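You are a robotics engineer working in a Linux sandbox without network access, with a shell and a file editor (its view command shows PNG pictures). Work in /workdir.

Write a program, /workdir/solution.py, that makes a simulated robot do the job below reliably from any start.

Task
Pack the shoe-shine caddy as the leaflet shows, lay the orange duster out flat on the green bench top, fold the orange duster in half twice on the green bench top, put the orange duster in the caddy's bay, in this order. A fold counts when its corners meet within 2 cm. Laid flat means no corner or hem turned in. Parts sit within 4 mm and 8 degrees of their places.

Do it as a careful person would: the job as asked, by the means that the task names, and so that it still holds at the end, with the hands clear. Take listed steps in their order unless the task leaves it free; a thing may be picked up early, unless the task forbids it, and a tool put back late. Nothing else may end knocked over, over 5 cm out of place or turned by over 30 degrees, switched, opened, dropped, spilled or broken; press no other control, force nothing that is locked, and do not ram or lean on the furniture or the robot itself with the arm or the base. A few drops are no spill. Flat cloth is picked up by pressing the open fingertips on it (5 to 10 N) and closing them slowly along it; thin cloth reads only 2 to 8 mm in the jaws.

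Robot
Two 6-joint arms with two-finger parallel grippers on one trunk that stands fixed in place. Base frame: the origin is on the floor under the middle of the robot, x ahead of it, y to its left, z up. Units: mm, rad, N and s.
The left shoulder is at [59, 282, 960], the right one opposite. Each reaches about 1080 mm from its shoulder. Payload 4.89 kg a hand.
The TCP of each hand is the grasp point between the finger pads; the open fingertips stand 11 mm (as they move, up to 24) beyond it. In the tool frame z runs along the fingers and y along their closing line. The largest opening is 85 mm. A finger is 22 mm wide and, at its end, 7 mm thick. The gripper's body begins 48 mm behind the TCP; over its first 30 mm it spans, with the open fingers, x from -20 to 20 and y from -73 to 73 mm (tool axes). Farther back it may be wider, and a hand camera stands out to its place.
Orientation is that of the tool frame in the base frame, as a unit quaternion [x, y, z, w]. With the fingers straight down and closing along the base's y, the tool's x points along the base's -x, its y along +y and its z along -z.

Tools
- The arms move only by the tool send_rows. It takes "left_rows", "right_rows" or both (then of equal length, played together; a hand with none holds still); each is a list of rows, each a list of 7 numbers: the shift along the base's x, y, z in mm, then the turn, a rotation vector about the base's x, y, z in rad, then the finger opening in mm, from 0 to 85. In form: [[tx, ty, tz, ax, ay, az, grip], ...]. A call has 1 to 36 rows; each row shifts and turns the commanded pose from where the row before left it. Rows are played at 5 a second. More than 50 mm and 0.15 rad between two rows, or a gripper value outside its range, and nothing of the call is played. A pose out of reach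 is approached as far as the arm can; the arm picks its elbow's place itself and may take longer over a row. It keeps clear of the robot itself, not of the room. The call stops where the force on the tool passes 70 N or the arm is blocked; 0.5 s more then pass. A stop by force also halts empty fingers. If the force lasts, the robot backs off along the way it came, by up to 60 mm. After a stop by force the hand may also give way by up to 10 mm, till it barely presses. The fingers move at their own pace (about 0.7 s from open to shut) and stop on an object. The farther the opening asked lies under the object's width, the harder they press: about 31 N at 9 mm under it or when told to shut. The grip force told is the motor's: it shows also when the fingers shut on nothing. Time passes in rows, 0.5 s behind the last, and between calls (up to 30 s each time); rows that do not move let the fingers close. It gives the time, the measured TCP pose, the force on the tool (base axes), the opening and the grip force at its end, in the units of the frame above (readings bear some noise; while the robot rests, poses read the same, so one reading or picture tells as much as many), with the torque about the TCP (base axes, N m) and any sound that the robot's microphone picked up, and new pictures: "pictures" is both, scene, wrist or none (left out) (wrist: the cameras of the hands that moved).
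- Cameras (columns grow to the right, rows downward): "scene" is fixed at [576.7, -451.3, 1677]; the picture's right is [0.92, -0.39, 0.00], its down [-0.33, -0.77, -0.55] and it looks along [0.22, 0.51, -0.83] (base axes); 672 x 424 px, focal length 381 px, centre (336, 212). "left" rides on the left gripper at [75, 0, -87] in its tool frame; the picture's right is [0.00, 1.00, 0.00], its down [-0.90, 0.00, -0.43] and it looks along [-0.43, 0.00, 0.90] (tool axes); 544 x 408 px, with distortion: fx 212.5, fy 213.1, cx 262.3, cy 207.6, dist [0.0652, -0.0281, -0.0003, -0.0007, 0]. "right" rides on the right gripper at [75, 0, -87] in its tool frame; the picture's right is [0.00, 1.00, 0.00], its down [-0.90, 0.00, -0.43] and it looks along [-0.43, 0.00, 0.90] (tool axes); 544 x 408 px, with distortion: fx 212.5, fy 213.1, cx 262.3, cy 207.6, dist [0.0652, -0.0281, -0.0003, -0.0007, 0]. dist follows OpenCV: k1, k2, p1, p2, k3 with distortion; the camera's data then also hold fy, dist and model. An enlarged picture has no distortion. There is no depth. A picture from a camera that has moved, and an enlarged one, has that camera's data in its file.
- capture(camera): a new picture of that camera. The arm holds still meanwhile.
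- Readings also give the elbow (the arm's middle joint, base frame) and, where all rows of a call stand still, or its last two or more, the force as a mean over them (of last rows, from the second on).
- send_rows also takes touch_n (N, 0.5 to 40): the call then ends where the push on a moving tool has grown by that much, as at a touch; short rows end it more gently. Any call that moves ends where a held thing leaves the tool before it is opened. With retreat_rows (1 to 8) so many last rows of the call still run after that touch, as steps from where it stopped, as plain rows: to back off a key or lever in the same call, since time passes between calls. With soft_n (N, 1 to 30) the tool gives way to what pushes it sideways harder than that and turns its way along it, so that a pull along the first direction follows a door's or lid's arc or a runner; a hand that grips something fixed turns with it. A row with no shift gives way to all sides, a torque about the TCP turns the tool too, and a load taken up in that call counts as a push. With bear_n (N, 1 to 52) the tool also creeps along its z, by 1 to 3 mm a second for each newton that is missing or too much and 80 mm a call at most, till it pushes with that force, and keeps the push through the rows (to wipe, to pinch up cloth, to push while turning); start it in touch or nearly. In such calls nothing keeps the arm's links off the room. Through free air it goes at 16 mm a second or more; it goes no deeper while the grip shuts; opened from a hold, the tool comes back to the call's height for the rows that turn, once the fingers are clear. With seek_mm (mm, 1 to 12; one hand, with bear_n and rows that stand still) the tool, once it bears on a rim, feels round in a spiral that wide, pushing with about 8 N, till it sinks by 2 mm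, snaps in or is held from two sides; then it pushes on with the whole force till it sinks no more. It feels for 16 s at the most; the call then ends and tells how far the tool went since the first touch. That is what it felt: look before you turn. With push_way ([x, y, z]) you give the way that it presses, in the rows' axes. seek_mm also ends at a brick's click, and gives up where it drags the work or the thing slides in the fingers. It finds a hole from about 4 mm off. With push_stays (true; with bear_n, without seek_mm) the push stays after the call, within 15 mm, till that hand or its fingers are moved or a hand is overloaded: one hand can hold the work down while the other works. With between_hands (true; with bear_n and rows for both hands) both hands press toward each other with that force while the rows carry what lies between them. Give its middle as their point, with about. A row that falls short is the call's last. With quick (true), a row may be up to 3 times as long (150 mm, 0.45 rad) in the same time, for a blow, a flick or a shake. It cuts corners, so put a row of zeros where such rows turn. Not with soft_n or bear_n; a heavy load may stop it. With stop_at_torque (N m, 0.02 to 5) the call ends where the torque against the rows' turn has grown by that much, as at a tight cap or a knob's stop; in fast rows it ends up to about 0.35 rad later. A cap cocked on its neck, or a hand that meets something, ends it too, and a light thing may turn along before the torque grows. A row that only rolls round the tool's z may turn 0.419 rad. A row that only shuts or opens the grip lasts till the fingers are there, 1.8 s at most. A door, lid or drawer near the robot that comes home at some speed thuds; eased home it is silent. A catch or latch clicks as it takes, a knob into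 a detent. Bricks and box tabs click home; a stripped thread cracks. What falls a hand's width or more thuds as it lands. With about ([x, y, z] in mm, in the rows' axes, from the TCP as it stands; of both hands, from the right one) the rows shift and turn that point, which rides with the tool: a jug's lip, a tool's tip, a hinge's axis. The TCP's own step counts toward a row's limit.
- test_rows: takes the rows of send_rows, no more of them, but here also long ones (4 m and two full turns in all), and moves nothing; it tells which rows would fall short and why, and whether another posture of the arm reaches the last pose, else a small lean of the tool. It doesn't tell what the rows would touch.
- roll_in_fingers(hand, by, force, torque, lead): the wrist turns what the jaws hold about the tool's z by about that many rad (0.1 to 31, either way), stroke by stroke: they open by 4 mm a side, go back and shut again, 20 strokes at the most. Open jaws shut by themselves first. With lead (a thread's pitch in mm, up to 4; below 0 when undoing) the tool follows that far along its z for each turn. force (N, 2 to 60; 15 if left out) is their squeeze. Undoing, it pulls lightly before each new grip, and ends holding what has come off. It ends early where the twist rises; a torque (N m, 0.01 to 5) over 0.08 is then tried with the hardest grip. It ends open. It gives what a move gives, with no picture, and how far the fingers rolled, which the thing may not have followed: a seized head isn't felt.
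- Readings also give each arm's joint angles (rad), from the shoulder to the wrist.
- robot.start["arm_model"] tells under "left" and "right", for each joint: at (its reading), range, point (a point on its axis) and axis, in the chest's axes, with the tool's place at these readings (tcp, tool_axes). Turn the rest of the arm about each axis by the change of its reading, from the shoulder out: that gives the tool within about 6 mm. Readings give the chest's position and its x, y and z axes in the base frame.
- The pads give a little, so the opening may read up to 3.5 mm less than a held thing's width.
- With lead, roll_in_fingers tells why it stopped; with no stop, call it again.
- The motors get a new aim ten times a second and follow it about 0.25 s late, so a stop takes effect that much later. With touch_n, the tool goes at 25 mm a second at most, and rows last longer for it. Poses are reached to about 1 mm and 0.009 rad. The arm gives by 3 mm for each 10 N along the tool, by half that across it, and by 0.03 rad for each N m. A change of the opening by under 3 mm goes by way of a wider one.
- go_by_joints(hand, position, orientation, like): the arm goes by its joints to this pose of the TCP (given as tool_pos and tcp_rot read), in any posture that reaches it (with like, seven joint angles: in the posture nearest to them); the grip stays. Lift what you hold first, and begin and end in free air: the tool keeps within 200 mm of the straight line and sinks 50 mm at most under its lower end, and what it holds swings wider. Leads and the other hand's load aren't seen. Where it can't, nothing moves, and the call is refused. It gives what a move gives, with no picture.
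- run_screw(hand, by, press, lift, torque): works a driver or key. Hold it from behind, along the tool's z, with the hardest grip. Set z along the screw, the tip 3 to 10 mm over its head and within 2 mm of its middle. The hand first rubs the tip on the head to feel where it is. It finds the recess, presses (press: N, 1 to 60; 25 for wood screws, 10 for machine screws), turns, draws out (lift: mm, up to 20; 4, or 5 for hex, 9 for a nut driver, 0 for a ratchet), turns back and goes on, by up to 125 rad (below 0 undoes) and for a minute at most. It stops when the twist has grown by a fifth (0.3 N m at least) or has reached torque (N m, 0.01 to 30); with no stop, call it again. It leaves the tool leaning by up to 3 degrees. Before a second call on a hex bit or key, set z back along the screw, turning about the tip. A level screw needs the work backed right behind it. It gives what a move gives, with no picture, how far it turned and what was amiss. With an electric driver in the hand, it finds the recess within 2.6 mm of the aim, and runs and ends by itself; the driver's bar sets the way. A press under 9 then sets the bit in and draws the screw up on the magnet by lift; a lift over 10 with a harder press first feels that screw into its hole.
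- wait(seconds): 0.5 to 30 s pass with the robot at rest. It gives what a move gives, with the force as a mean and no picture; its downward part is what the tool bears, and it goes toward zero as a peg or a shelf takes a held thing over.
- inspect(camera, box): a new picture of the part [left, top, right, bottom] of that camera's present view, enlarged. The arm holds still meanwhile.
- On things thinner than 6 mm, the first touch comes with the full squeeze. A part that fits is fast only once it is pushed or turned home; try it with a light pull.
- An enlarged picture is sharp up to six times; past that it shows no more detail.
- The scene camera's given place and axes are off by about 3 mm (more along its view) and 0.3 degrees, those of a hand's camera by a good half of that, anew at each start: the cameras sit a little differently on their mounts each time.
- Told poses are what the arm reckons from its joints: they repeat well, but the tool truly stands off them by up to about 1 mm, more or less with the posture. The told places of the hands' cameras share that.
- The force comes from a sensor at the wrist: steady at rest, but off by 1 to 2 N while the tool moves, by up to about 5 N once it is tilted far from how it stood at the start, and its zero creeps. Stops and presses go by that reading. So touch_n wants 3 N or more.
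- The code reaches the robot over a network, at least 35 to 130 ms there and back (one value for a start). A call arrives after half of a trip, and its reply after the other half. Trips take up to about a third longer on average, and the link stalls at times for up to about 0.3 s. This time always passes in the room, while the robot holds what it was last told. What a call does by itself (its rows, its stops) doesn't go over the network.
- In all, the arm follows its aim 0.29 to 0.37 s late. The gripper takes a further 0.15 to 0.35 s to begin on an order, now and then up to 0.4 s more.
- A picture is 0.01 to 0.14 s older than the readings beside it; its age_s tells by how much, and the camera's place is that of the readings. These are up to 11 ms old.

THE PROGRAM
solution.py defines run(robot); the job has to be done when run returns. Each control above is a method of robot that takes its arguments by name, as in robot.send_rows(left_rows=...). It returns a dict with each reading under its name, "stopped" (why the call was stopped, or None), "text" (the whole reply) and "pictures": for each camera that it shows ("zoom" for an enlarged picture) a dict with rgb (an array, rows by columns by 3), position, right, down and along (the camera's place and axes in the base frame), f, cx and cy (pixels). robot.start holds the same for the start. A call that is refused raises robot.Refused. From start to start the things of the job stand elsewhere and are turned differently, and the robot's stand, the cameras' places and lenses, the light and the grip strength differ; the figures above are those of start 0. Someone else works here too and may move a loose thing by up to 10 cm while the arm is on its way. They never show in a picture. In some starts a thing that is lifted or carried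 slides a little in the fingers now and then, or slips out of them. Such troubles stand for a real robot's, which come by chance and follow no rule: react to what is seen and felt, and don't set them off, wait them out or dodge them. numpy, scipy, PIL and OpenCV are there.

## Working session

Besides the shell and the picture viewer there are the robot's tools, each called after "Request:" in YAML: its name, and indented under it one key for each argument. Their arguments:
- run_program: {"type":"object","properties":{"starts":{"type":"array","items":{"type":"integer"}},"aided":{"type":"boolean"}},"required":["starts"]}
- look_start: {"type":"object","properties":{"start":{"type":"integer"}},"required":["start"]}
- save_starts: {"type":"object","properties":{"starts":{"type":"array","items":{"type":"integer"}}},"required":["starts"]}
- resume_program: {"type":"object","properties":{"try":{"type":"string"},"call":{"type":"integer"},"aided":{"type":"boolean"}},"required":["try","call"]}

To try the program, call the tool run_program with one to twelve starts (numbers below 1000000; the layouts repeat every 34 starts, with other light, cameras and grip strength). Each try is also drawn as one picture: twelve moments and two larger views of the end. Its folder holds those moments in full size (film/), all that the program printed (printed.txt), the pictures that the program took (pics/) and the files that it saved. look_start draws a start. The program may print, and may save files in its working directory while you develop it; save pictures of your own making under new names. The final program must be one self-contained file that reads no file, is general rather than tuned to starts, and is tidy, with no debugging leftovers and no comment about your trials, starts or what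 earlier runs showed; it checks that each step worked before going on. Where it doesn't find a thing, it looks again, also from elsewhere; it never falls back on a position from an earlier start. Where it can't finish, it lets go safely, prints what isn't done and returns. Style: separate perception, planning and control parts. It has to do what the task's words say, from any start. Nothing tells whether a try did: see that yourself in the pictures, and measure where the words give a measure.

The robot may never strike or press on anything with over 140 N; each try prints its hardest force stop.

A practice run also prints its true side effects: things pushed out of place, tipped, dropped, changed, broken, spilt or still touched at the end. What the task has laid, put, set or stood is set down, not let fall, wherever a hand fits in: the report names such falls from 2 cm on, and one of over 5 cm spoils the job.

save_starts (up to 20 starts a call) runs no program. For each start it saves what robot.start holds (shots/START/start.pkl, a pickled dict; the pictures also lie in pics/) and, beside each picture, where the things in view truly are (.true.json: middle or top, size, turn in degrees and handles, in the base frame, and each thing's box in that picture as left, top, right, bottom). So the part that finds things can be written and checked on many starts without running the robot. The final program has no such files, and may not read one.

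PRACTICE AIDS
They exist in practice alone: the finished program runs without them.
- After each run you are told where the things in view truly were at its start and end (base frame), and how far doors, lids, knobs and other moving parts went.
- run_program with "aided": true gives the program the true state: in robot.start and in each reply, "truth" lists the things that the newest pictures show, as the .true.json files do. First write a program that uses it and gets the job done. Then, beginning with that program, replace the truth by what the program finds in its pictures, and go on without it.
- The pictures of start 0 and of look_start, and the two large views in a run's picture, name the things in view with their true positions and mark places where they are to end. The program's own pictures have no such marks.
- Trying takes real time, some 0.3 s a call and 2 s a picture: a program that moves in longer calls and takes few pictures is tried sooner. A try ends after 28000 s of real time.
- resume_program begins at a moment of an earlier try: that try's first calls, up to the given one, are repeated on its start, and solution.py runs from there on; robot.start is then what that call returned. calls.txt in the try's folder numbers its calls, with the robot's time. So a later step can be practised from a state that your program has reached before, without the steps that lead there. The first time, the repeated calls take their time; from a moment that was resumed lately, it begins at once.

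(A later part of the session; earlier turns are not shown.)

```bash
cd /workdir; cat src/d_arm.py src/e_plan.py
```

```text
# ======================================================================================
# Planning: the arms' reach
# ======================================================================================

class Arm:
    """Closed-form kinematics of one arm, in the elbow-up posture that it starts in."""

    def __init__(self, start, hand):
        model = start["arm_model"][hand]
        points = np.array(model["point"]) + np.array(start["chest position"])
        axes = np.array(model["axis"], float)
        self.side = axes[0, 2]
        self.base = points[0]
        across = unit(axes[1]) * self.side

        def span(a, b):
            step = points[b] - points[a]
            return np.linalg.norm(step - (step @ across) * across)

        self.upper, self.fore, self.wrist_drop = span(1, 3), span(3, 4), 100.0
        self.offset = (points[5] - points[0]) @ across
        tool_z = np.array(model["tool_axes"])[2]
        tcp = np.array(model["tcp"]) + np.array(start["chest position"])
        self.tool = (tcp - points[5]) @ tool_z
        self.limits = np.array(model["range"])[[0, 1, 3, 4, 5, 6]]

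    @lru_cache(maxsize=16)
    def solve(self, pose):
        """Joint angles and joint places for a pose, or None where it is out of reach."""
        rot = pose.rot
        wrist = pose.pos - self.tool * rot[:, 2]
        level = (wrist - self.base)[:2] * [1, self.side]
        radius = np.linalg.norm(level)
        if radius < self.offset + 20:
            return None
        pan = angle_of(level) - np.arcsin(self.offset / radius)
        out = np.array([np.cos(pan), self.side * np.sin(pan), 0.0])
        across = np.array([-np.sin(pan), self.side * np.cos(pan), 0.0])
        pitch = np.arctan2(-rot[:, 2] @ out, -rot[2, 2])
        link = np.cos(pitch) * out - np.sin(pitch) * UP
        knuckle = wrist - self.wrist_drop * link
        ahead, height = (knuckle - self.base) @ out, knuckle[2] - self.base[2]
        reach = np.hypot(ahead, height)
        cosine = (reach ** 2 - self.upper ** 2 - self.fore ** 2) / (2 * self.upper * self.fore)
        if abs(cosine) > 1:
            return None
        elbow = np.arccos(cosine)
        lift = np.arctan2(ahead, height) - np.arctan2(self.fore * np.sin(elbow),
                                                      self.upper + self.fore * cosine)
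        roll = self.side * np.arctan2(np.cross(-link, rot[:, 0]) @ rot[:, 2], -link @ rot[:, 0])
        unleant = pan - self.side * pose.yaw
        joints = np.array([pan, lift, elbow, lift + elbow - pitch,
                           np.arccos(np.clip(rot[:, 2] @ across, -1, 1)),
                           unleant + wrap(roll - unleant)])
        bend = self.base + self.upper * (np.sin(lift) * out + np.cos(lift) * UP)
        places = [self.base + self.offset * across, bend + self.offset * across, bend,
                  knuckle - self.offset * across, knuckle, wrist]
        return joints, np.array(places)

    def reaches(self, pose):
        solved = self.solve(pose)
        if solved is None:
            return False
        spare = np.array([0.05, 0.05, 0.0, 0.05, 0.2, 0.05])
        joints = solved[0]
        within = (joints > self.limits[:, 0] + spare) & (joints < self.limits[:, 1] - spare)
        return bool(within.all() and 0.28 < joints[2] < self.limits[2, 1] - 0.12)

    def pose_from(self, reading, hand):
        """The TCP's pose in a reading, its yaw counted the way the last joint is wound."""
        joints = reading[hand + "_joint angles"]
        rot = Rotation.from_quat(reading[hand + "_tcp_rot"]).as_matrix()
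        return Pose.from_rot(reading[hand + "_tool_pos"], rot, self.side * (joints[0] - joints[6]))



# ======================================================================================
# Planning: clearance, looks, ways and grasps
# ======================================================================================

LINK_RADII = (66.0, 54.0, 56.0, 48.0)


def skin(piece, spacing):
    """Points over a prism's surface."""
    halves = (piece.half_length, piece.half_width)
    xs, ys, zs = [np.linspace(a, b, 2 + int((b - a) / spacing)) for a, b in
                  [(-half, half) for half in halves] + [(piece.low, piece.high)]]
    points = np.stack(np.meshgrid(xs, ys, zs), -1).reshape(-1, 3)
    outer = np.any(np.abs(points[:, :2]) >= halves, 1) | np.isin(points[:, 2], (piece.low, piece.high))
    points = points[outer]
    if piece.rounding == piece.half_length:
        radius = np.maximum(np.linalg.norm(points[:, :2], axis=1, keepdims=True), piece.rounding)
        points[:, :2] *= piece.rounding / radius
    return points + at(piece.middle, 0)


@lru_cache
def hand_skin(width):
    fingers = finger_pieces(width)
    return np.vstack([skin(piece, 8) for piece in fingers[:4]]
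                     + [skin(piece, 18) for piece in (*fingers[4:], *WRIST_PIECES)])


def gaps_to(arm, pose, width, obstacles, load=None):
    """The gap, up to 40 mm, between each obstacle and the hand, its load or the arm.
    The arm's radii hold a margin already, so its gaps count threefold."""
    if not arm.reaches(pose):
        return np.full(len(obstacles), -np.inf)
    hand = hand_skin(round(width))
    hand = out_of(pose.frame, hand if load is None else np.vstack([hand, load]))
    joints = arm.solve(pose)[1][1:]
    points = np.vstack([hand, np.linspace(joints[:-1], joints[1:], 8).reshape(-1, 3)])
    radii = np.r_[np.zeros(len(hand)), np.tile(LINK_RADII, 8)]
    weights = np.where(radii > 0, 3.0, 1.0)
    gaps = np.full(len(obstacles), 40.0)
    for i, (frame, piece) in enumerate(obstacles):
        low = points[:, 2] - radii < frame[2, 3] + piece.high + 40
        if low.any():
            gaps[i] = ((piece.distance(into(frame, points[low])) - radii[low]) * weights[low]).min(initial=40.0)
    return gaps


def clearance(arm, pose, width, obstacles, load=None):
    return gaps_to(arm, pose, width, obstacles, load).min()


def parked_pose(arm, scene):
    """Where a hand waits on its own side: drawn back, or stretched out to keep the elbow low."""
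    poses = [Pose(at(arm.base[:2] + (ahead, inward * arm.side), z))
             for ahead, inward, z in ((330, -60, 1120), (400, 40, 1080), (780, -20, 990), (480, 190, 1020))]
    return next((pose for pose in poses if clearance(arm, pose, 85, scene.room() + scene.leaflet) > 30), poses[-1])


def arm_pieces(arm, pose):
    """An arm with its hand, as obstacles for the other one."""
    upright = pose.frame @ FINGERS_DOWN
    pieces = [(upright, piece) for piece in HAND_BULK]
    places = arm.solve(pose)[1]
    for a, b, radius in zip(places, places[1:], (LINK_RADII[0], *LINK_RADII)):
        tilt = unit(np.cross(UP, b - a)) * np.arccos(unit(b - a)[2])
        pieces.append((frame_at(a, turn=tilt), Prism.disc(radius, -radius / 2, np.linalg.norm(b - a) + radius / 2)))
    return pieces


def obstacles_for(arms, scene, hand, but=None, other_at=None):
    """All that a hand has to keep clear of while the other one is at a pose, or parked."""
    arm = arms[other(hand)]
    return scene.things(but) + scene.room() + [TRUNK] + arm_pieces(arm, other_at or parked_pose(arm, scene))


def hover(arm, pose):
    """The pose from which the hand goes straight down to this one, or None."""
    return next((above for above in (pose.moved(rise * UP) for rise in (65, 45, 30)) if arm.reaches(above)), None)


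def strain(arm, pose):
    """A cost for standing near the end of the arm's reach or of the wrist's roll."""
    joints = arm.solve(pose)[0]
    return 20 * max(0.6 - joints[2], 0) + 2 * max(abs(joints[5]) - 2.2, 0) + 10 * max(0.5 - np.sin(joints[4]), 0)


def wound(arm, pose):
    """The pose with its yaw counted so that the wrist's roll is within its range."""
    pan = angle_of(pose.pos - arm.base)
    return replace(pose, yaw=pan + wrap(pose.yaw - pan + 0.25 * arm.side) - 0.25 * arm.side)


def look_poses(arm, target, distance, obstacles, turn=0.0):
    """Poses from which the hand's camera sees a point, the steepest views first."""
    outward = unit((target - arm.base)[:2])
    for lean in sorted(np.arange(-0.6, 1.3, 0.06), key=abs):
        pose = Pose(np.zeros(3), angle_of(outward) + turn, lean * outward)
        pose = pose.moved(target - pose.rot @ (CAMERA_IN_TOOL + distance * unit((-0.06, 0, 1))))
        if clearance(arm, pose, 85, obstacles) > 25 and strain(arm, pose) < 4:
            yield wound(arm, pose)


def stations(start, way):
    """Closely spaced poses along a way."""
    for a, b in zip([start, *way], way):
        count = 1 + int(max(np.linalg.norm(b.pos - a.pos) / 25, a.turn_to(b) / 0.15))
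        yield from (a.toward(b, (i + 1) / count) for i in range(count))


def way_is_clear(arm, start, way, width, obstacles, load=None, margin=12.0):
    """Whether a way keeps the margin from each obstacle, or at least the gap that its ends have."""
    first, last = (gaps_to(arm, end, width, obstacles, load) for end in (start, way[-1]))
    needed = np.minimum(np.minimum(first, last) - 1, margin) if arm.reaches(start) else np.minimum(last - 1, 5)
    return all((gaps_to(arm, pose, width, obstacles, load) > needed).all() for pose in stations(start, way))


def hub_pose(arm, start, goal, inward=0.0):
    """A pose in free air between two others, half-way out from the shoulder."""
    middle = start.toward(goal, 0.5)
    out = turn2(inward * arm.side) @ unit((middle.pos - arm.base)[:2])
    return Pose(at(arm.base[:2] + 540 * out, 1050), middle.yaw)


def ways_between(arm, start, goal):
    """Ways for the empty hand, the simple ones first."""
    highest = max(start.pos[2], goal.pos[2])
    if min(start.pos[2], goal.pos[2]) > BENCH_Z + 150:
        yield [goal]
    for z in (highest, highest + 60, highest + 160):
        yield [start.at_height(z), goal.at_height(z), goal]
    for inward, rise in itertools.product((0.0, 0.3), (80.0, 0.0)):
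        for hubs in ([(start, goal)], [(start, start), (goal, goal)]):
            yield [start.moved(rise * UP), *(hub_pose(arm, *ends, inward) for ends in hubs),
                   goal.moved(rise * UP), goal]
    chance = np.random.default_rng(0)
    for _ in range(300):
        poses = [start.toward(goal, share) for share in np.sort(chance.random(chance.integers(1, 3)))]
        yield [Pose(at(pose.pos[:2] + chance.normal(0, 130, 2), chance.uniform(900, 1120)),
                    pose.yaw + chance.normal(0, 0.3), pose.lean * chance.random()) for pose in poses] + [goal]


def plan_way(arm, start, goal, width, obstacles):
    """Poses that lead the empty hand to the goal; the simplest clear way, or None."""
    return next((way for way in ways_between(arm, start, goal)
                 if way_is_clear(arm, start, way, width, obstacles, margin=20)), None)


def plan_carry(arm, start, goal, width, obstacles, load):
    """Poses that carry a load to the goal, keeping it upright and no higher than needed; or None."""
    def level(z, pull):
        leans = [turn2(-pose.yaw) @ pose.lean for pose in (start, goal)]
        for share in np.linspace(0, 1, 5 + int(abs(goal.yaw - start.yaw) / 0.3)):
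            pose = start.toward(goal, share)
            xy = pose.pos[:2] + pull * np.sin(np.pi * share) * unit((arm.base - pose.pos)[:2])
            pose = Pose(at(xy, z), pose.yaw, turn2(pose.yaw) @ (leans[0] + share * (leans[1] - leans[0])))
            if 0 < share < 1 or arm.reaches(pose):
                yield pose

    lowest = max(start.pos[2], goal.pos[2])
    for rise, pull in itertools.product((0, 20, 45, 90), (0, 80, -80, 180)):
        way = [*level(lowest + rise, pull), goal]
        if way_is_clear(arm, start, way, width, obstacles, load):
            return way
    return None


@dataclass(frozen=True)
class Grasp:
    """How a hand holds a part: the jaws close across its axis, and the fingers lean from that axis by pitch."""
    hand: str
    kind: Kind
    pitch: float
    grip: float
    shift: float = 0.0  # from the part's axis, the way that the fingers lean

    @property
    def width(self):
        return self.kind.width_at(self.grip)

    @property
    def depth(self):
        return np.clip((self.kind.cap.high - self.grip) / 2, 6, 14)

    def for_lying(self):
        """The same grasp with the fingertips stopping short of what the part's side lies on."""
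        beyond = self.depth * abs(np.sin(self.pitch)) + FINGER_HALF * abs(np.cos(self.pitch))
        return replace(self, shift=np.sign(self.pitch) * min(self.kind.foot.half_width - 4 - beyond, 0))

    @cached_property
    def hold(self):
        """The part's frame in the tool frame."""
        height = self.grip + self.depth * np.cos(self.pitch) + FINGER_HALF * abs(np.sin(self.pitch))
        pose = Pose(np.array([self.shift, 0, height]), 0.0, np.array([self.pitch, 0.0]))
        return np.linalg.inv(pose.moved((self.depth - fingertip(self.width)) * pose.rot[:, 2]).frame)

    def pose(self, frame, spin):
        tool = frame @ frame_at(yaw=spin) @ np.linalg.inv(self.hold)
        return Pose.from_rot(tool[:3, 3], tool[:3, :3])


@dataclass
class Stand:
    """A hand at a part that stands, to take it up or to let it go."""
    grasp: Grasp
    frame: np.ndarray
    pose: Pose
    opening: float
    tip: float
    cost: float

    def carried_to(self, frame):
        """The same stand for a frame close by."""
        moved = frame @ np.linalg.inv(self.frame) @ self.pose.frame
        return replace(self, frame=frame, pose=Pose.from_rot(moved[:3, 3], moved[:3, :3], self.pose.yaw))


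def tipped(pose, frame, angle):
    """The pose changed so that a brush, instead of sitting at this frame, leans half-way in its slot."""
    if not angle:
        return pose
    edge = out_of(frame, (0, -np.sign(angle) * BRUSH.foot.half_width, 0))
    lifted = edge + 4 * UP + 0.4 * np.sign(angle) * frame[:3, 1]
    turn = frame_at(lifted, turn=angle * frame[:3, 0]) @ frame_at(-edge) @ pose.frame
    return Pose.from_rot(turn[:3, 3], turn[:3, :3], pose.yaw)


def plan_stands(arm, grasp, frame, obstacles, gaps, tips=(0.0,)):
    """The ways in which a grasp fits at a frame, best first. gaps are the wished-for gaps between
    each pad and the part, the widest first; tips are the angles that the part may lean by."""
    high = [(where, piece) for where, piece in obstacles if piece.high > 100]
    near = [(where, piece) for where, piece in obstacles
            if piece.high > 100 or piece.distance(into(where, frame[:3, 3])) < 260]
    tall = [(where, piece) for where, piece in near if where[2, 3] + piece.high > out_of(frame, grasp.grip * UP)[2] - 1]
    stands = []
    for spin, tip in itertools.product(np.arange(0, 2 * np.pi, np.pi / 12 if grasp.kind.round else np.pi), tips):
        pose = wound(arm, tipped(grasp.pose(frame, spin), frame, tip))
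        if pose.lean @ pose.lean > 1.2 or abs(pose.rot[2, 1]) > 0.6:
            continue
        above = arm.reaches(pose) and hover(arm, pose)
        if not above or clearance(arm, above, 60, high) < 10:
            continue
        for narrowed, gap in enumerate(gaps):
            opening = grasp.width + 2 * gap
            if clearance(arm, pose, opening, near) > 2.2:
                room = clearance(arm, pose, opening, tall)
                cost = (max(9 - room, 0) ** 2 / 4 + 2 * narrowed + 3 * pose.lean @ pose.lean + 40 * abs(tip) + 300 * tip ** 2
                        + abs(grasp.shift) / 15 + (grasp.hand == "left") + strain(arm, pose))
                stands.append(Stand(grasp, frame, pose, opening, tip, cost))
                break
    return sorted(stands, key=lambda stand: stand.cost)


def load_points(hold, kind):
    return out_of(hold, skin(kind.foot, 12))


@dataclass
class Transfer:
    """A part's trip in one hand, to its seat or to a spot where it can be taken up anew."""
    pick: Stand
    put: Stand
    seats: bool

    @property
    def cost(self):
        return self.pick.cost + self.put.cost + 0.6 * abs(self.put.pose.yaw - self.pick.pose.yaw)


class TransferPlanner:
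    """Finds the next trip of a part toward its seat."""

    PITCHES = (0.0, 0.25, -0.25, 0.45, -0.45, 0.62, -0.62, 0.8, -0.8, 1.0, -1.0)
    PICK_GAPS, PUT_GAPS = (11.0, 7.0, 4.0), (4.0, 2.5)

    def __init__(self, arms, scene, part):
        self.arms, self.scene, self.part = arms, scene, part
        self.obstacles = {hand: obstacles_for(arms, scene, hand, but=part) for hand in HANDS}
        shifts = (0.0,) if part.kind.round else (0.0, 30.0)
        self.grasps = [Grasp(hand, part.kind, pitch, grip, -shift * np.sign(pitch)) for pitch in self.PITCHES
                       for hand in HANDS for grip in part.kind.grips for shift in shifts if pitch or not shift]
        self.picks = lru_cache(lambda grasp: self.stands(grasp, part.frame, self.PICK_GAPS))
        self.seats = lru_cache(lambda grasp: self.stands(grasp, scene.seat(part), self.PUT_GAPS, seated=True))

    def stands(self, grasp, frame, gaps, seated=False):
        tips = np.arange(-12, 13) * 0.025 if seated and not grasp.kind.round else (0.0,)
        return plan_stands(self.arms[grasp.hand], grasp, frame, self.obstacles[grasp.hand], gaps, tips)

    def can_carry(self, trip):
        grasp = trip.pick.grasp
        arm = self.arms[grasp.hand]
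        return plan_carry(arm, hover(arm, trip.pick.pose), hover(arm, trip.put.pose), grasp.width,
                          self.obstacles[grasp.hand], load_points(grasp.hold, grasp.kind)) is not None

    def best_of(self, trips, tries):
        return next(filter(self.can_carry, sorted(trips, key=lambda trip: trip.cost)[:tries]), None)

    def seating_cost(self):
        best = 1e3
        for grasp in self.grasps:
            if 3 * grasp.pitch ** 2 + (grasp.hand == "left") < best - 1:
                best = min([best, *(stand.cost for stand in self.seats(grasp))])
        return best

    def direct(self):
        trips = []
        for grasp in self.grasps:
            if not trips or 6 * grasp.pitch ** 2 < min(trip.cost for trip in trips):
                trips += [Transfer(pick, put, True) for pick in self.picks(grasp)[:8]
                          for put in self.seats(grasp)[:8]]
        return self.best_of(trips, 20)

    def spots(self):
        """Free spots to stand the part on: the roomiest by the caddy's right side, then the bay."""
        scene = self.scene
        spots = out_of(scene.caddy, Grid((-180, -340), (120, -170), 30.0).points(0).reshape(-1, 3))
        spots = spots[scene.on_bench(spots[:, :2], 55)]
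        room = np.min([piece.distance(into(frame, spots + 10 * UP))
                       for frame, piece in scene.things(but=self.part)], 0)
        roomy = [i for i in np.argsort(-room)[:6] if room[i] > self.part.kind.foot.half_length + 10]
        in_bay = [out_of(scene.caddy, at(BAY.middle, CADDY_FLOOR) + (0, y, 0)) for y in (0, -35, 35)]
        return [*spots[roomy], *([] if self.part.kind is DAUBER else in_bay)]

    def uprights(self):
        yaws = [0.0] if self.part.kind.round else np.arange(0, np.pi, np.pi / 6)
        return [frame_at(spot, yaw) for spot in self.spots() for yaw in yaws]

    def havens(self, grasp):
        """Where a held part can be set down with room round it."""
        return (stand for frame in self.uprights()[::-1] for stand in self.stands(grasp, frame, self.PUT_GAPS)[:1])

    @staticmethod
    def cheapest(grasps, stands_for):
        return sorted(filter(stands_for, grasps), key=lambda grasp: stands_for(grasp)[0].cost)[:5]

    def relay(self, grasps, frames, onward):
        """The best trip to one of some frames, and its cost with the least of the costs onward(frame)."""
        firsts = self.cheapest(grasps, self.picks)
        best, best_cost = None, np.inf
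        for frame in frames if firsts else ():
            rest = min(onward(frame), default=np.inf)
            trips = [Transfer(pick, put, False) for grasp in firsts if rest < best_cost
                     for put in self.stands(grasp, frame, self.PUT_GAPS)[:4] for pick in self.picks(grasp)[:4]]
            if trip := self.best_of([trip for trip in trips if trip.cost + rest < best_cost - 3], 3):
                best, best_cost = trip, trip.cost + rest
        return best, best_cost

    def stand_aside(self, grasps):
        seconds = self.cheapest(self.grasps, self.seats)
        return self.relay(grasps, self.uprights(), lambda frame: [
            pick.cost + self.seats(grasp)[0].cost for grasp in seconds for pick in self.stands(grasp, frame, self.PICK_GAPS)[:1]])

    def lying_grasps(self, pitches, shares):
        kind = self.part.kind
        return [Grasp(hand, kind, sign * pitch, share * kind.cap.high).for_lying()
                for hand in HANDS for sign in (1, -1) for pitch in pitches for share in shares if kind.round]

    def rescue(self):
        """Stand a tilted or lying part up on a free spot, or else lay it down where that can be done."""
        kind = self.part.kind
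        raising = self.lying_grasps((0.6, 0.8, 1.0), (0.4,))
        trip, _ = self.stand_aside(self.grasps + raising)
        if trip or not kind.round:
            return trip
        on_its_side = frame_at(kind.foot.half_width * UP, turn=(0, np.pi / 2, 0)) @ frame_at(-kind.middle)
        frames = [frame_at(spot, yaw) @ on_its_side for spot in self.spots() for yaw in np.arange(8) * np.pi / 4]
        shifting = self.lying_grasps(np.pi / 2 + np.arange(-2, 3) * 0.35, (-0.2, 0.1, 0.35, 0.6))
        return self.relay(shifting, frames, lambda frame: [
            pick.cost for grasp in raising for pick in self.stands(grasp, frame, self.PICK_GAPS)[:1]])[0]

    def plan(self):
        if tilt_of(self.part.frame):
            return self.rescue()
        direct = self.direct()
        if direct and (direct.cost < 22 or self.part.relayed):
            return direct
        relay, cost = self.stand_aside(self.grasps)
        return relay if relay and (direct is None or cost + 12 < direct.cost) else direct


def choose_next(arms, scene, parts):
    """Of the parts of one step, that which would be hardest to seat after the others."""
    def cost(part, others_first):
        copies = {one: replace(one, packed=one.packed or (others_first and one in parts and one is not part))
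                  for one in scene.parts}
        return TransferPlanner(arms, replace(scene, parts=list(copies.values())), copies[part]).seating_cost()

    return max(parts, key=lambda part: cost(part, True) - cost(part, False)) if len(parts) > 1 else parts[0]
```

```bash
cd /workdir; cat src/g_control.py src/j_cloth.py
```

```text
# ======================================================================================
# Control
# ======================================================================================

class Trouble(Exception):
    """A step that did not go as planned."""


class NoWay(Trouble):
    """A move that was not begun, as nothing clear leads there."""


class Hands:
    """Moves the two hands along straight lines between poses and keeps their readings."""

    ROWS_A_CALL = 36

    def __init__(self, robot):
        self.robot = robot
        self.reading = robot.start
        self.arms = {hand: Arm(robot.start, hand) for hand in HANDS}
        self.mounts = {}
        self.opening = {hand: 0.0 if self.squeeze(hand) > 5 else min(self.width(hand), 85.0)
                        for hand in HANDS}

    def pose(self, hand):
        return self.arms[hand].pose_from(self.reading, hand)

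    def width(self, hand):
        return self.reading[hand + "_gripper_width"]

    def squeeze(self, hand):
        return self.reading[hand + "_gripper_force"]

    def force(self, hand):
        return np.array(self.reading.get(hand + "_mean force", self.reading[hand + "_force"]))

    def send(self, rows, **options):
        """Play rows given by hand; tells why the robot stopped, or None."""
        count = len(next(iter(rows.values())))
        for first in range(0, count, self.ROWS_A_CALL):
            part = {hand + "_rows": np.round(some[first:first + self.ROWS_A_CALL], 4).tolist()
                    for hand, some in rows.items()}
            self.reading = self.robot.send_rows(**part, **options)
            for hand in rows:
                self.opening[hand] = part[hand + "_rows"][-1][6]
            if self.reading["stopped"]:
                return self.reading["stopped"]
        return None

    def rows_along(self, paths, opening, step, rest):
        """Rows that take each hand through its poses, all hands in step."""
        poses = {hand: [self.pose(hand)] for hand in paths}
        for goals in zip(*paths.values()):
            legs = {hand: (poses[hand][-1], goal) for hand, goal in zip(paths, goals)}
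            count = max(max(np.linalg.norm(b.pos - a.pos) / step, a.turn_to(b) / 0.14)
                        for a, b in legs.values())
            count = max(1, int(np.ceil(count)))
            for hand, (a, b) in legs.items():
                poses[hand] += [a.toward(b, (i + 1) / count) for i in range(count)]
        rows = {}
        for hand, line in poses.items():
            grip = opening.get(hand, self.opening[hand])
            line = line + [line[-1]] * rest
            rows[hand] = np.array([[*(b.pos - a.pos), *Rotation.from_matrix(b.rot @ a.rot.T).as_rotvec(), grip]
                                   for a, b in zip(line, line[1:])])
        return rows

    def move(self, paths, opening=None, step=48.0, rest=0, **options):
        """Go through the poses given by hand; tells why the robot stopped, or None."""
        return self.send(self.rows_along(paths, opening or {}, step, rest), **options)

    def work_jaws(self, openings, **options):
        """Go through the openings given by hand, standing still."""
        return self.send({hand: np.array([[0, 0, 0, 0, 0, 0, w] for w in widths], float)
                          for hand, widths in openings.items()}, **options)

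    def sight(self, hand, box=None):
        """What a hand's camera shows, all of it or a box enlarged."""
        if box is None:
            picture = self.robot.capture(camera=hand)["pictures"][hand]
        else:
            picture = self.robot.inspect(camera=hand, box=[int(v) for v in box])["pictures"]["zoom"]
        sight = Sight(picture, self.mounts.get(hand, np.eye(4)))
        for piece in finger_pieces(self.width(hand)):
            sight.cover(sight.hidden, out_of(self.pose(hand).frame, piece.corners))
        return sight

    def close_up(self, hand, points):
        """An enlarged sight that takes in these points."""
        lens = self.robot.start["pictures"][hand]
        start = self.arms[hand].pose_from(self.robot.start, hand)
        view = View(lens)
        pixels = view.project(out_of(start.frame, into(self.pose(hand).frame, points)))
        low, high = np.clip([pixels.min(0), pixels.max(0)], 0, view.size)
        size = view.size * np.clip(((high - low) / view.size).max(), 0.2, 1.0)
        corner = np.clip((low + high - size) / 2, 0, view.size - size)
        return self.sight(hand, [*corner, *(corner + size)])


# ======================================================================================
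# The job: the duster
# ======================================================================================

class ClothHands:
    """What the hands do with cloth: pinch, carry, release, wipe and pat."""

    def __init__(self, place):
        self.place, self.hands, self.arms = place, place.hands, place.arms
        self.misses = dict.fromkeys(HANDS, 0)  # pinches in a row that each hand has lost

    def press_down(self, openings, force, **options):
        for _ in range(3):
            self.hands.work_jaws({hand: [opening] * 4 for hand, opening in openings.items()},
                                 bear_n=force, push_way=DOWN, **options)
            if min(self.hands.force(hand)[2] for hand in openings) > 0.6 * force:
                break

    def set_on(self, handling):
        """Bring the fingertips down on the cloth, and press."""
        hands, grips = self.hands, handling.grips
        openings = {hand: pinch.opening for hand, pinch in handling.pinches.items()}
        self.place.bring({hand: hover(self.arms[hand], grip) for hand, grip in grips.items()}, max(openings.values()))
        hands.move({hand: [grip.moved(25 * UP)] for hand, grip in grips.items()}, opening=openings)
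        hands.move({hand: [grip.moved(3 * UP)] for hand, grip in grips.items()}, step=8, touch_n=10)
        self.press_down(openings, handling.force)

    def slide_jaws(self, handling, last, step):
        """Change the openings while pressing down. The inner fingertips stay where they are."""
        count = 1 + int(min(abs(pinch.opening - last) for pinch in handling.pinches.values()) / step)
        rows = {}
        for hand, pinch in handling.pinches.items():
            widths = np.linspace(pinch.opening, last, count)
            rows[hand] = np.array([[*pinch.inward * (a - b) / 2, fingertip(b) - fingertip(a),
                                    *left_of(pinch.inward) * (pinch.roll(a) - pinch.roll(b)), 0, b]
                                   for a, b in zip(widths, widths[1:])])
        self.hands.send(rows, bear_n=handling.force, push_way=DOWN)

    def take(self, handling):
        """Press the open fingertips on the cloth and close them along it."""
        hands, grips = self.hands, handling.grips
        note("plan", None, handling)
        self.set_on(handling)
        self.slide_jaws(handling, 9.0, 3.3)
        hands.work_jaws({hand: [0] for hand in grips})
        for _ in range(3):
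            if min(hands.squeeze(hand) for hand in grips) < 12:
                hands.send({hand: np.tile([0, 0, 0.4, 0, 0, 0, 0], (4, 1)) for hand in grips})
        note("pinched", None, handling)
        self.check_hold(grips)

    def stroke(self, handling):
        if handling:
            self.set_on(handling)
            self.slide_jaws(handling, STROKE["wide"], 6.0)
            self.draw_back(handling.grips)

    def stroke_on(self, rims, outward, z=CLOTH_Z):
        """Stroke out what the hands have just let go."""
        self.stroke(plan_strokes(self.arms, self.place.scene, rims, outward, {hand: self.hands.pose(hand) for hand in rims}, z))

    def stroke_out(self, rim, outward, depth, z=CLOTH_Z):
        """Stroke out a flap that falls short of a point of the rim by so much."""
        for back in (0,) if depth < 27 else (min(2 * depth - 45, 35), 0):
            near = {hand: self.hands.pose(hand) for hand in HANDS}
            self.stroke(plan_stroke(self.arms, self.place.scene, rim - back * outward, outward, z, near))

    def holds(self, hand):
        return self.hands.opening[hand] == 0 and self.hands.width(hand) > 0.8

    def check_hold(self, hands):
        empty = [hand for hand in hands if not self.holds(hand)]
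        for hand in empty:
            self.misses[hand] += 1
        if empty:
            raise Trouble("it is not in the jaws")

    def carry(self, paths, step=35):
        try:
            self.place.follow(paths, step=step, rest=2)
        finally:
            self.check_hold(paths)

    def draw_back(self, hands):
        """Draw the fingers back along themselves."""
        poses = {hand: self.hands.pose(hand) for hand in hands}
        self.hands.move({hand: [pose.moved(-50 * pose.rot[:, 2])] for hand, pose in poses.items()}, step=17)

    def release(self, hands):
        self.hands.work_jaws({hand: [27, 27] for hand in hands})
        self.draw_back(hands)

    def unpinch(self, handling):
        """Open the jaws as they were closed, so that the ruck between them lies down again, and lift them."""
        hands, rows = self.hands, {}
        for hand, pinch in handling.pinches.items():
            inward = turn2(hands.pose(hand).yaw - handling.grips[hand].yaw) @ pinch.inward
            rows[hand] = np.array([[*-inward * pinch.opening / 8, 0, 0, 0, 0, share * pinch.opening]
                                   for share in (0.3, 0.55, 0.8, 1.05)])
        hands.send(rows)
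        hands.move({hand: [hands.pose(hand).moved(30 * UP)] for hand in rows}, step=15)
        for hand in rows:
            self.place.rise(hand, 60)

    def let_go(self, site):
        """Set down whatever the jaws still hold, and lift the hands clear."""
        hands = self.hands
        if holding := [hand for hand in HANDS if self.holds(hand)]:
            hand = max(holding, key=hands.width)
            hands.work_jaws({other(hand): [40, 40]})
            if hands.pose(hand).pos[2] > BENCH_Z + 70:
                self.place.rise(other(hand), 60)
                self.place.park(other(hand))
                hands.move({hand: plan_lowering(self.arms, self.place.scene, site, hand, hands.pose(hand))}, step=35, rest=2)
        hands.work_jaws({hand: [40, 40] for hand in HANDS})
        for hand in HANDS:
            if hands.pose(hand).pos[2] < BENCH_Z + 100:
                self.place.rise(hand, 80)


class Folder:
    """Lays the duster flat, folds it twice and puts it in the bay."""

    ROUNDS, SPREADS = 5, 24

    def __init__(self, place):
        self.place, self.hands, self.scene, self.arms = place, place.hands, place.scene, place.arms
        self.cloth = ClothHands(place)
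        self.expected = out_of(self.scene.caddy, (-30, 290, 0))[:2]
        self.site = None
        self.chance = np.random.default_rng(0)

    def look(self, thickness=2.0):
        """Find the duster, first where it should be."""
        spots = [self.expected] + [out_of(self.scene.caddy, (x, y, 0))[:2] for x, y in
                                   ((-30, 290), (-30, -290), (-60, 0), (-30, 560), (220, 400), (-30, -480), (220, -380))]
        for spot in spots:
            for distance in (420, 490):
                hand = self.place.nearer_hand(spot)
                aim = spot + 0.1 * distance * unit(self.arms[hand].base[:2] - spot)
                sights = self.place.look(hand, aim, distance) or self.place.look(other(hand), aim, distance)
                duster = find_duster(sights[0], self.scene, self.scene.floor_at(spot) + thickness) if sights else None
                if duster is None:
                    break
                self.expected = spot = duster.middle
                if duster.whole or distance > 420:
                    note("seen", None, duster)
                    return duster
        raise Trouble("the duster is not to be seen")

    def recover(self, trouble):
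        print(f"duster: {trouble}; looking again")
        self.cloth.let_go(self.site)

    def stretch(self, yaws, station):
        """Draw the hands apart till the cloth between them is taut; gives their span then."""
        hands, site = self.hands, self.site
        across = at(left_of(heading(site.yaw)), 0)

        def span():
            return (tip_of(hands.pose("left")) - tip_of(hands.pose("right"))) @ across

        def pull():
            return (hands.force("right") - hands.force("left")) @ across / 2

        slack = pull()
        for _ in range(6):
            paths = site.paths(self.arms, yaws, min(span() + 90, 375), [station])
            if span() > 370 or not paths_are_clear(self.arms, self.scene, paths, 0):
                break
            hands.move(paths, step=2.5, touch_n=3)
            hands.work_jaws({hand: [0, 0, 0] for hand in HANDS})
            self.cloth.check_hold(HANDS)
            if pull() - slack > 1.5:
                return span() - (pull() - slack - 1.0) / 0.6
        return span()

    def spread(self, handling):
        site, cloth = self.site, self.cloth
        cloth.take(handling)
        cloth.carry({hand: path[:1 - len(site.DRAW)] for hand, path in handling.paths.items()})
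        self.expected, cloth.misses = site.middle, dict.fromkeys(HANDS, 0)
        yaws = {hand: path[-1].yaw for hand, path in handling.paths.items()}
        span = self.stretch(yaws, site.DRAW[0])
        draws = (site.paths(self.arms, yaws, width, site.DRAW) for width in np.arange(span, 90, -20))
        planned = {hand: path[-len(site.DRAW):] for hand, path in handling.paths.items()}
        cloth.carry(next((paths for paths in draws if paths_are_clear(self.arms, self.scene, paths, 30)), planned))
        outward = -heading(site.yaw)
        rims = {hand: tip_of(self.hands.pose(hand))[:2] + 42 * outward for hand in HANDS}
        cloth.release(HANDS)
        if span > 200:
            cloth.stroke_on(rims, outward)

    def move_over(self, duster):
        """Take the duster up by some spot of its edge, and draw it out over the site."""
        outline = duster.outline
        for tried, i in enumerate(self.chance.integers(len(outline), size=40)):
            inward = left_of(unit(outline[(i + 12) % len(outline)] - outline[i - 12]))
            edge = outline[i] + 1.5 * max(tried - 10, 0) * inward
            pinch = Pinch(edge, inward, 50.0, z=self.scene.floor_at(edge) + 2)
            if handling := plan_move(self.arms, self.scene, self.site, pinch):
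                self.cloth.take(handling)
                self.cloth.carry(handling.paths)
                self.cloth.unpinch(handling)
                self.expected = self.site.middle
                return
        raise Trouble("it can't be taken up")

    def smooth_out(self, duster):
        """Stroke out the hems and corners that are turned in on top, as the near ones always are.
        What is tucked under comes on top when the duster is turned over."""
        for _ in range(2):
            flaws = [flaw for flaw in duster.flaws if flaw.depth > FLAT] if FLAT < duster.turned_in < 30 else []
            if not flaws or not all(flaw.way @ heading(self.site.yaw) < -0.3 or duster.flap_shows(flaw)
                                    for flaw in flaws if flaw.depth > max(flaw.depth for flaw in flaws) - 1):
                break
            flaw = max(flaws, key=lambda flaw: flaw.depth - 4 * flaw.way @ heading(self.site.yaw))
            note("flaw", None, flaw, self.site)
            for rim, depth in flaw.spots:
                if depth > 0.7 * FLAT:
                    self.cloth.stroke_out(rim, flaw.way, depth)
            duster = self.look()
        return duster

    def flatten(self):
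        """Spread and wipe the duster till it lies flat; gives the plan of its first fold."""
        best, stale = 0.0, 0
        for count in range(self.SPREADS):
            duster = self.look()
            self.site = self.site or next(find_sites(self.arms, self.scene, duster.middle), None)
            if self.site is None:
                raise Trouble("there is no room to lay the duster out")
            try:
                duster = self.smooth_out(duster)
                if duster.turned_in <= FLAT + max(count - 10, 0) / 2 and (fold := plan_first_fold(self.arms, self.scene, self.site, duster)):
                    return fold
                best, stale = (duster.share, 0) if duster.share > min(best + 0.03, 0.85) else (best, stale + 1)
                spreads = list(itertools.islice(plan_spreads(self.arms, self.scene, self.site, duster, self.cloth.misses), 2))
                if spreads and stale < 4:
                    self.spread(spreads[-1 if stale == 2 else 0])
                else:
                    best = 0.0
                    self.move_over(duster)
            except Trouble as trouble:
                self.recover(trouble)
        raise Trouble("the duster does not lie flat")

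    def neaten(self, way, length, thickness):
        """Stroke out what is turned back at the side that has just been folded a way, and check the fold."""
        for last in (False, False, False, True):
            duster = self.look(thickness)
            note("neaten", None, duster, way, length, self)
            if duster.misfit(length, DUSTER_SIDE / 2) > 25:
                break
            rims, outward = duster.lanes(way)
            curls = [duster.curl(rim, outward) for rim in rims]
            if max(curls) < (20 if last else 14):
                return duster
            for rim, curl in zip(rims, curls):
                if curl >= 14 and not last:
                    self.cloth.stroke_out(rim, outward, curl, BENCH_Z + thickness)
        raise Trouble("it is not folded neatly")

    def fold_once(self, fold):
        self.cloth.take(fold)
        self.cloth.carry(fold.paths, step=25)
        self.cloth.release(HANDS)
        self.cloth.stroke_on({hand: pinch.edge + DUSTER_SIDE * pinch.inward for hand, pinch in fold.pinches.items()}, fold.way, CLOTH_Z + 1)
        self.expected = self.expected + DUSTER_SIDE / 4 * fold.way
        return self.neaten(fold.way, DUSTER_SIDE, 4)

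    def fold_again(self, duster, spine):
        """Fold the halved duster across its spine; gives how it lies then, and the way that its end was turned."""
        fold = next(plan_second_folds(self.arms, self.scene, duster, spine), None)
        if fold is None:
            raise Trouble("the second fold is out of reach")
        self.cloth.take(fold)
        self.cloth.carry(fold.paths, step=25)
        note("laid", None, fold)
        self.cloth.release(fold.paths)
        note("turned", None, fold, spine)
        self.expected = self.expected + DUSTER_SIDE / 4 * fold.way
        return self.neaten(fold.way, DUSTER_SIDE / 2, 8), fold.way

    def stow(self, duster, way, spine):
        handling = plan_stow(self.arms, self.scene, duster, way - spine)
        if handling is None:
            raise Trouble("there is no way to the bay")
        self.cloth.take(handling)
        self.cloth.carry(handling.paths, step=25)
        note("laid", None, handling)
        self.cloth.unpinch(handling)
        self.expected = out_of(self.scene.caddy, at(BAY.middle, 0))[:2]
        duster = self.look(8)
        note("stowed", None, handling, duster, self, way, spine)

    def finish(self):
        for _ in range(self.ROUNDS):
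            fold = self.flatten()
            note("flat")
            try:
                self.stow(*self.fold_again(self.fold_once(fold), -fold.way), -fold.way)
                return
            except Trouble as trouble:
                self.recover(trouble)
        raise Trouble("the duster is not folded in the bay")
```

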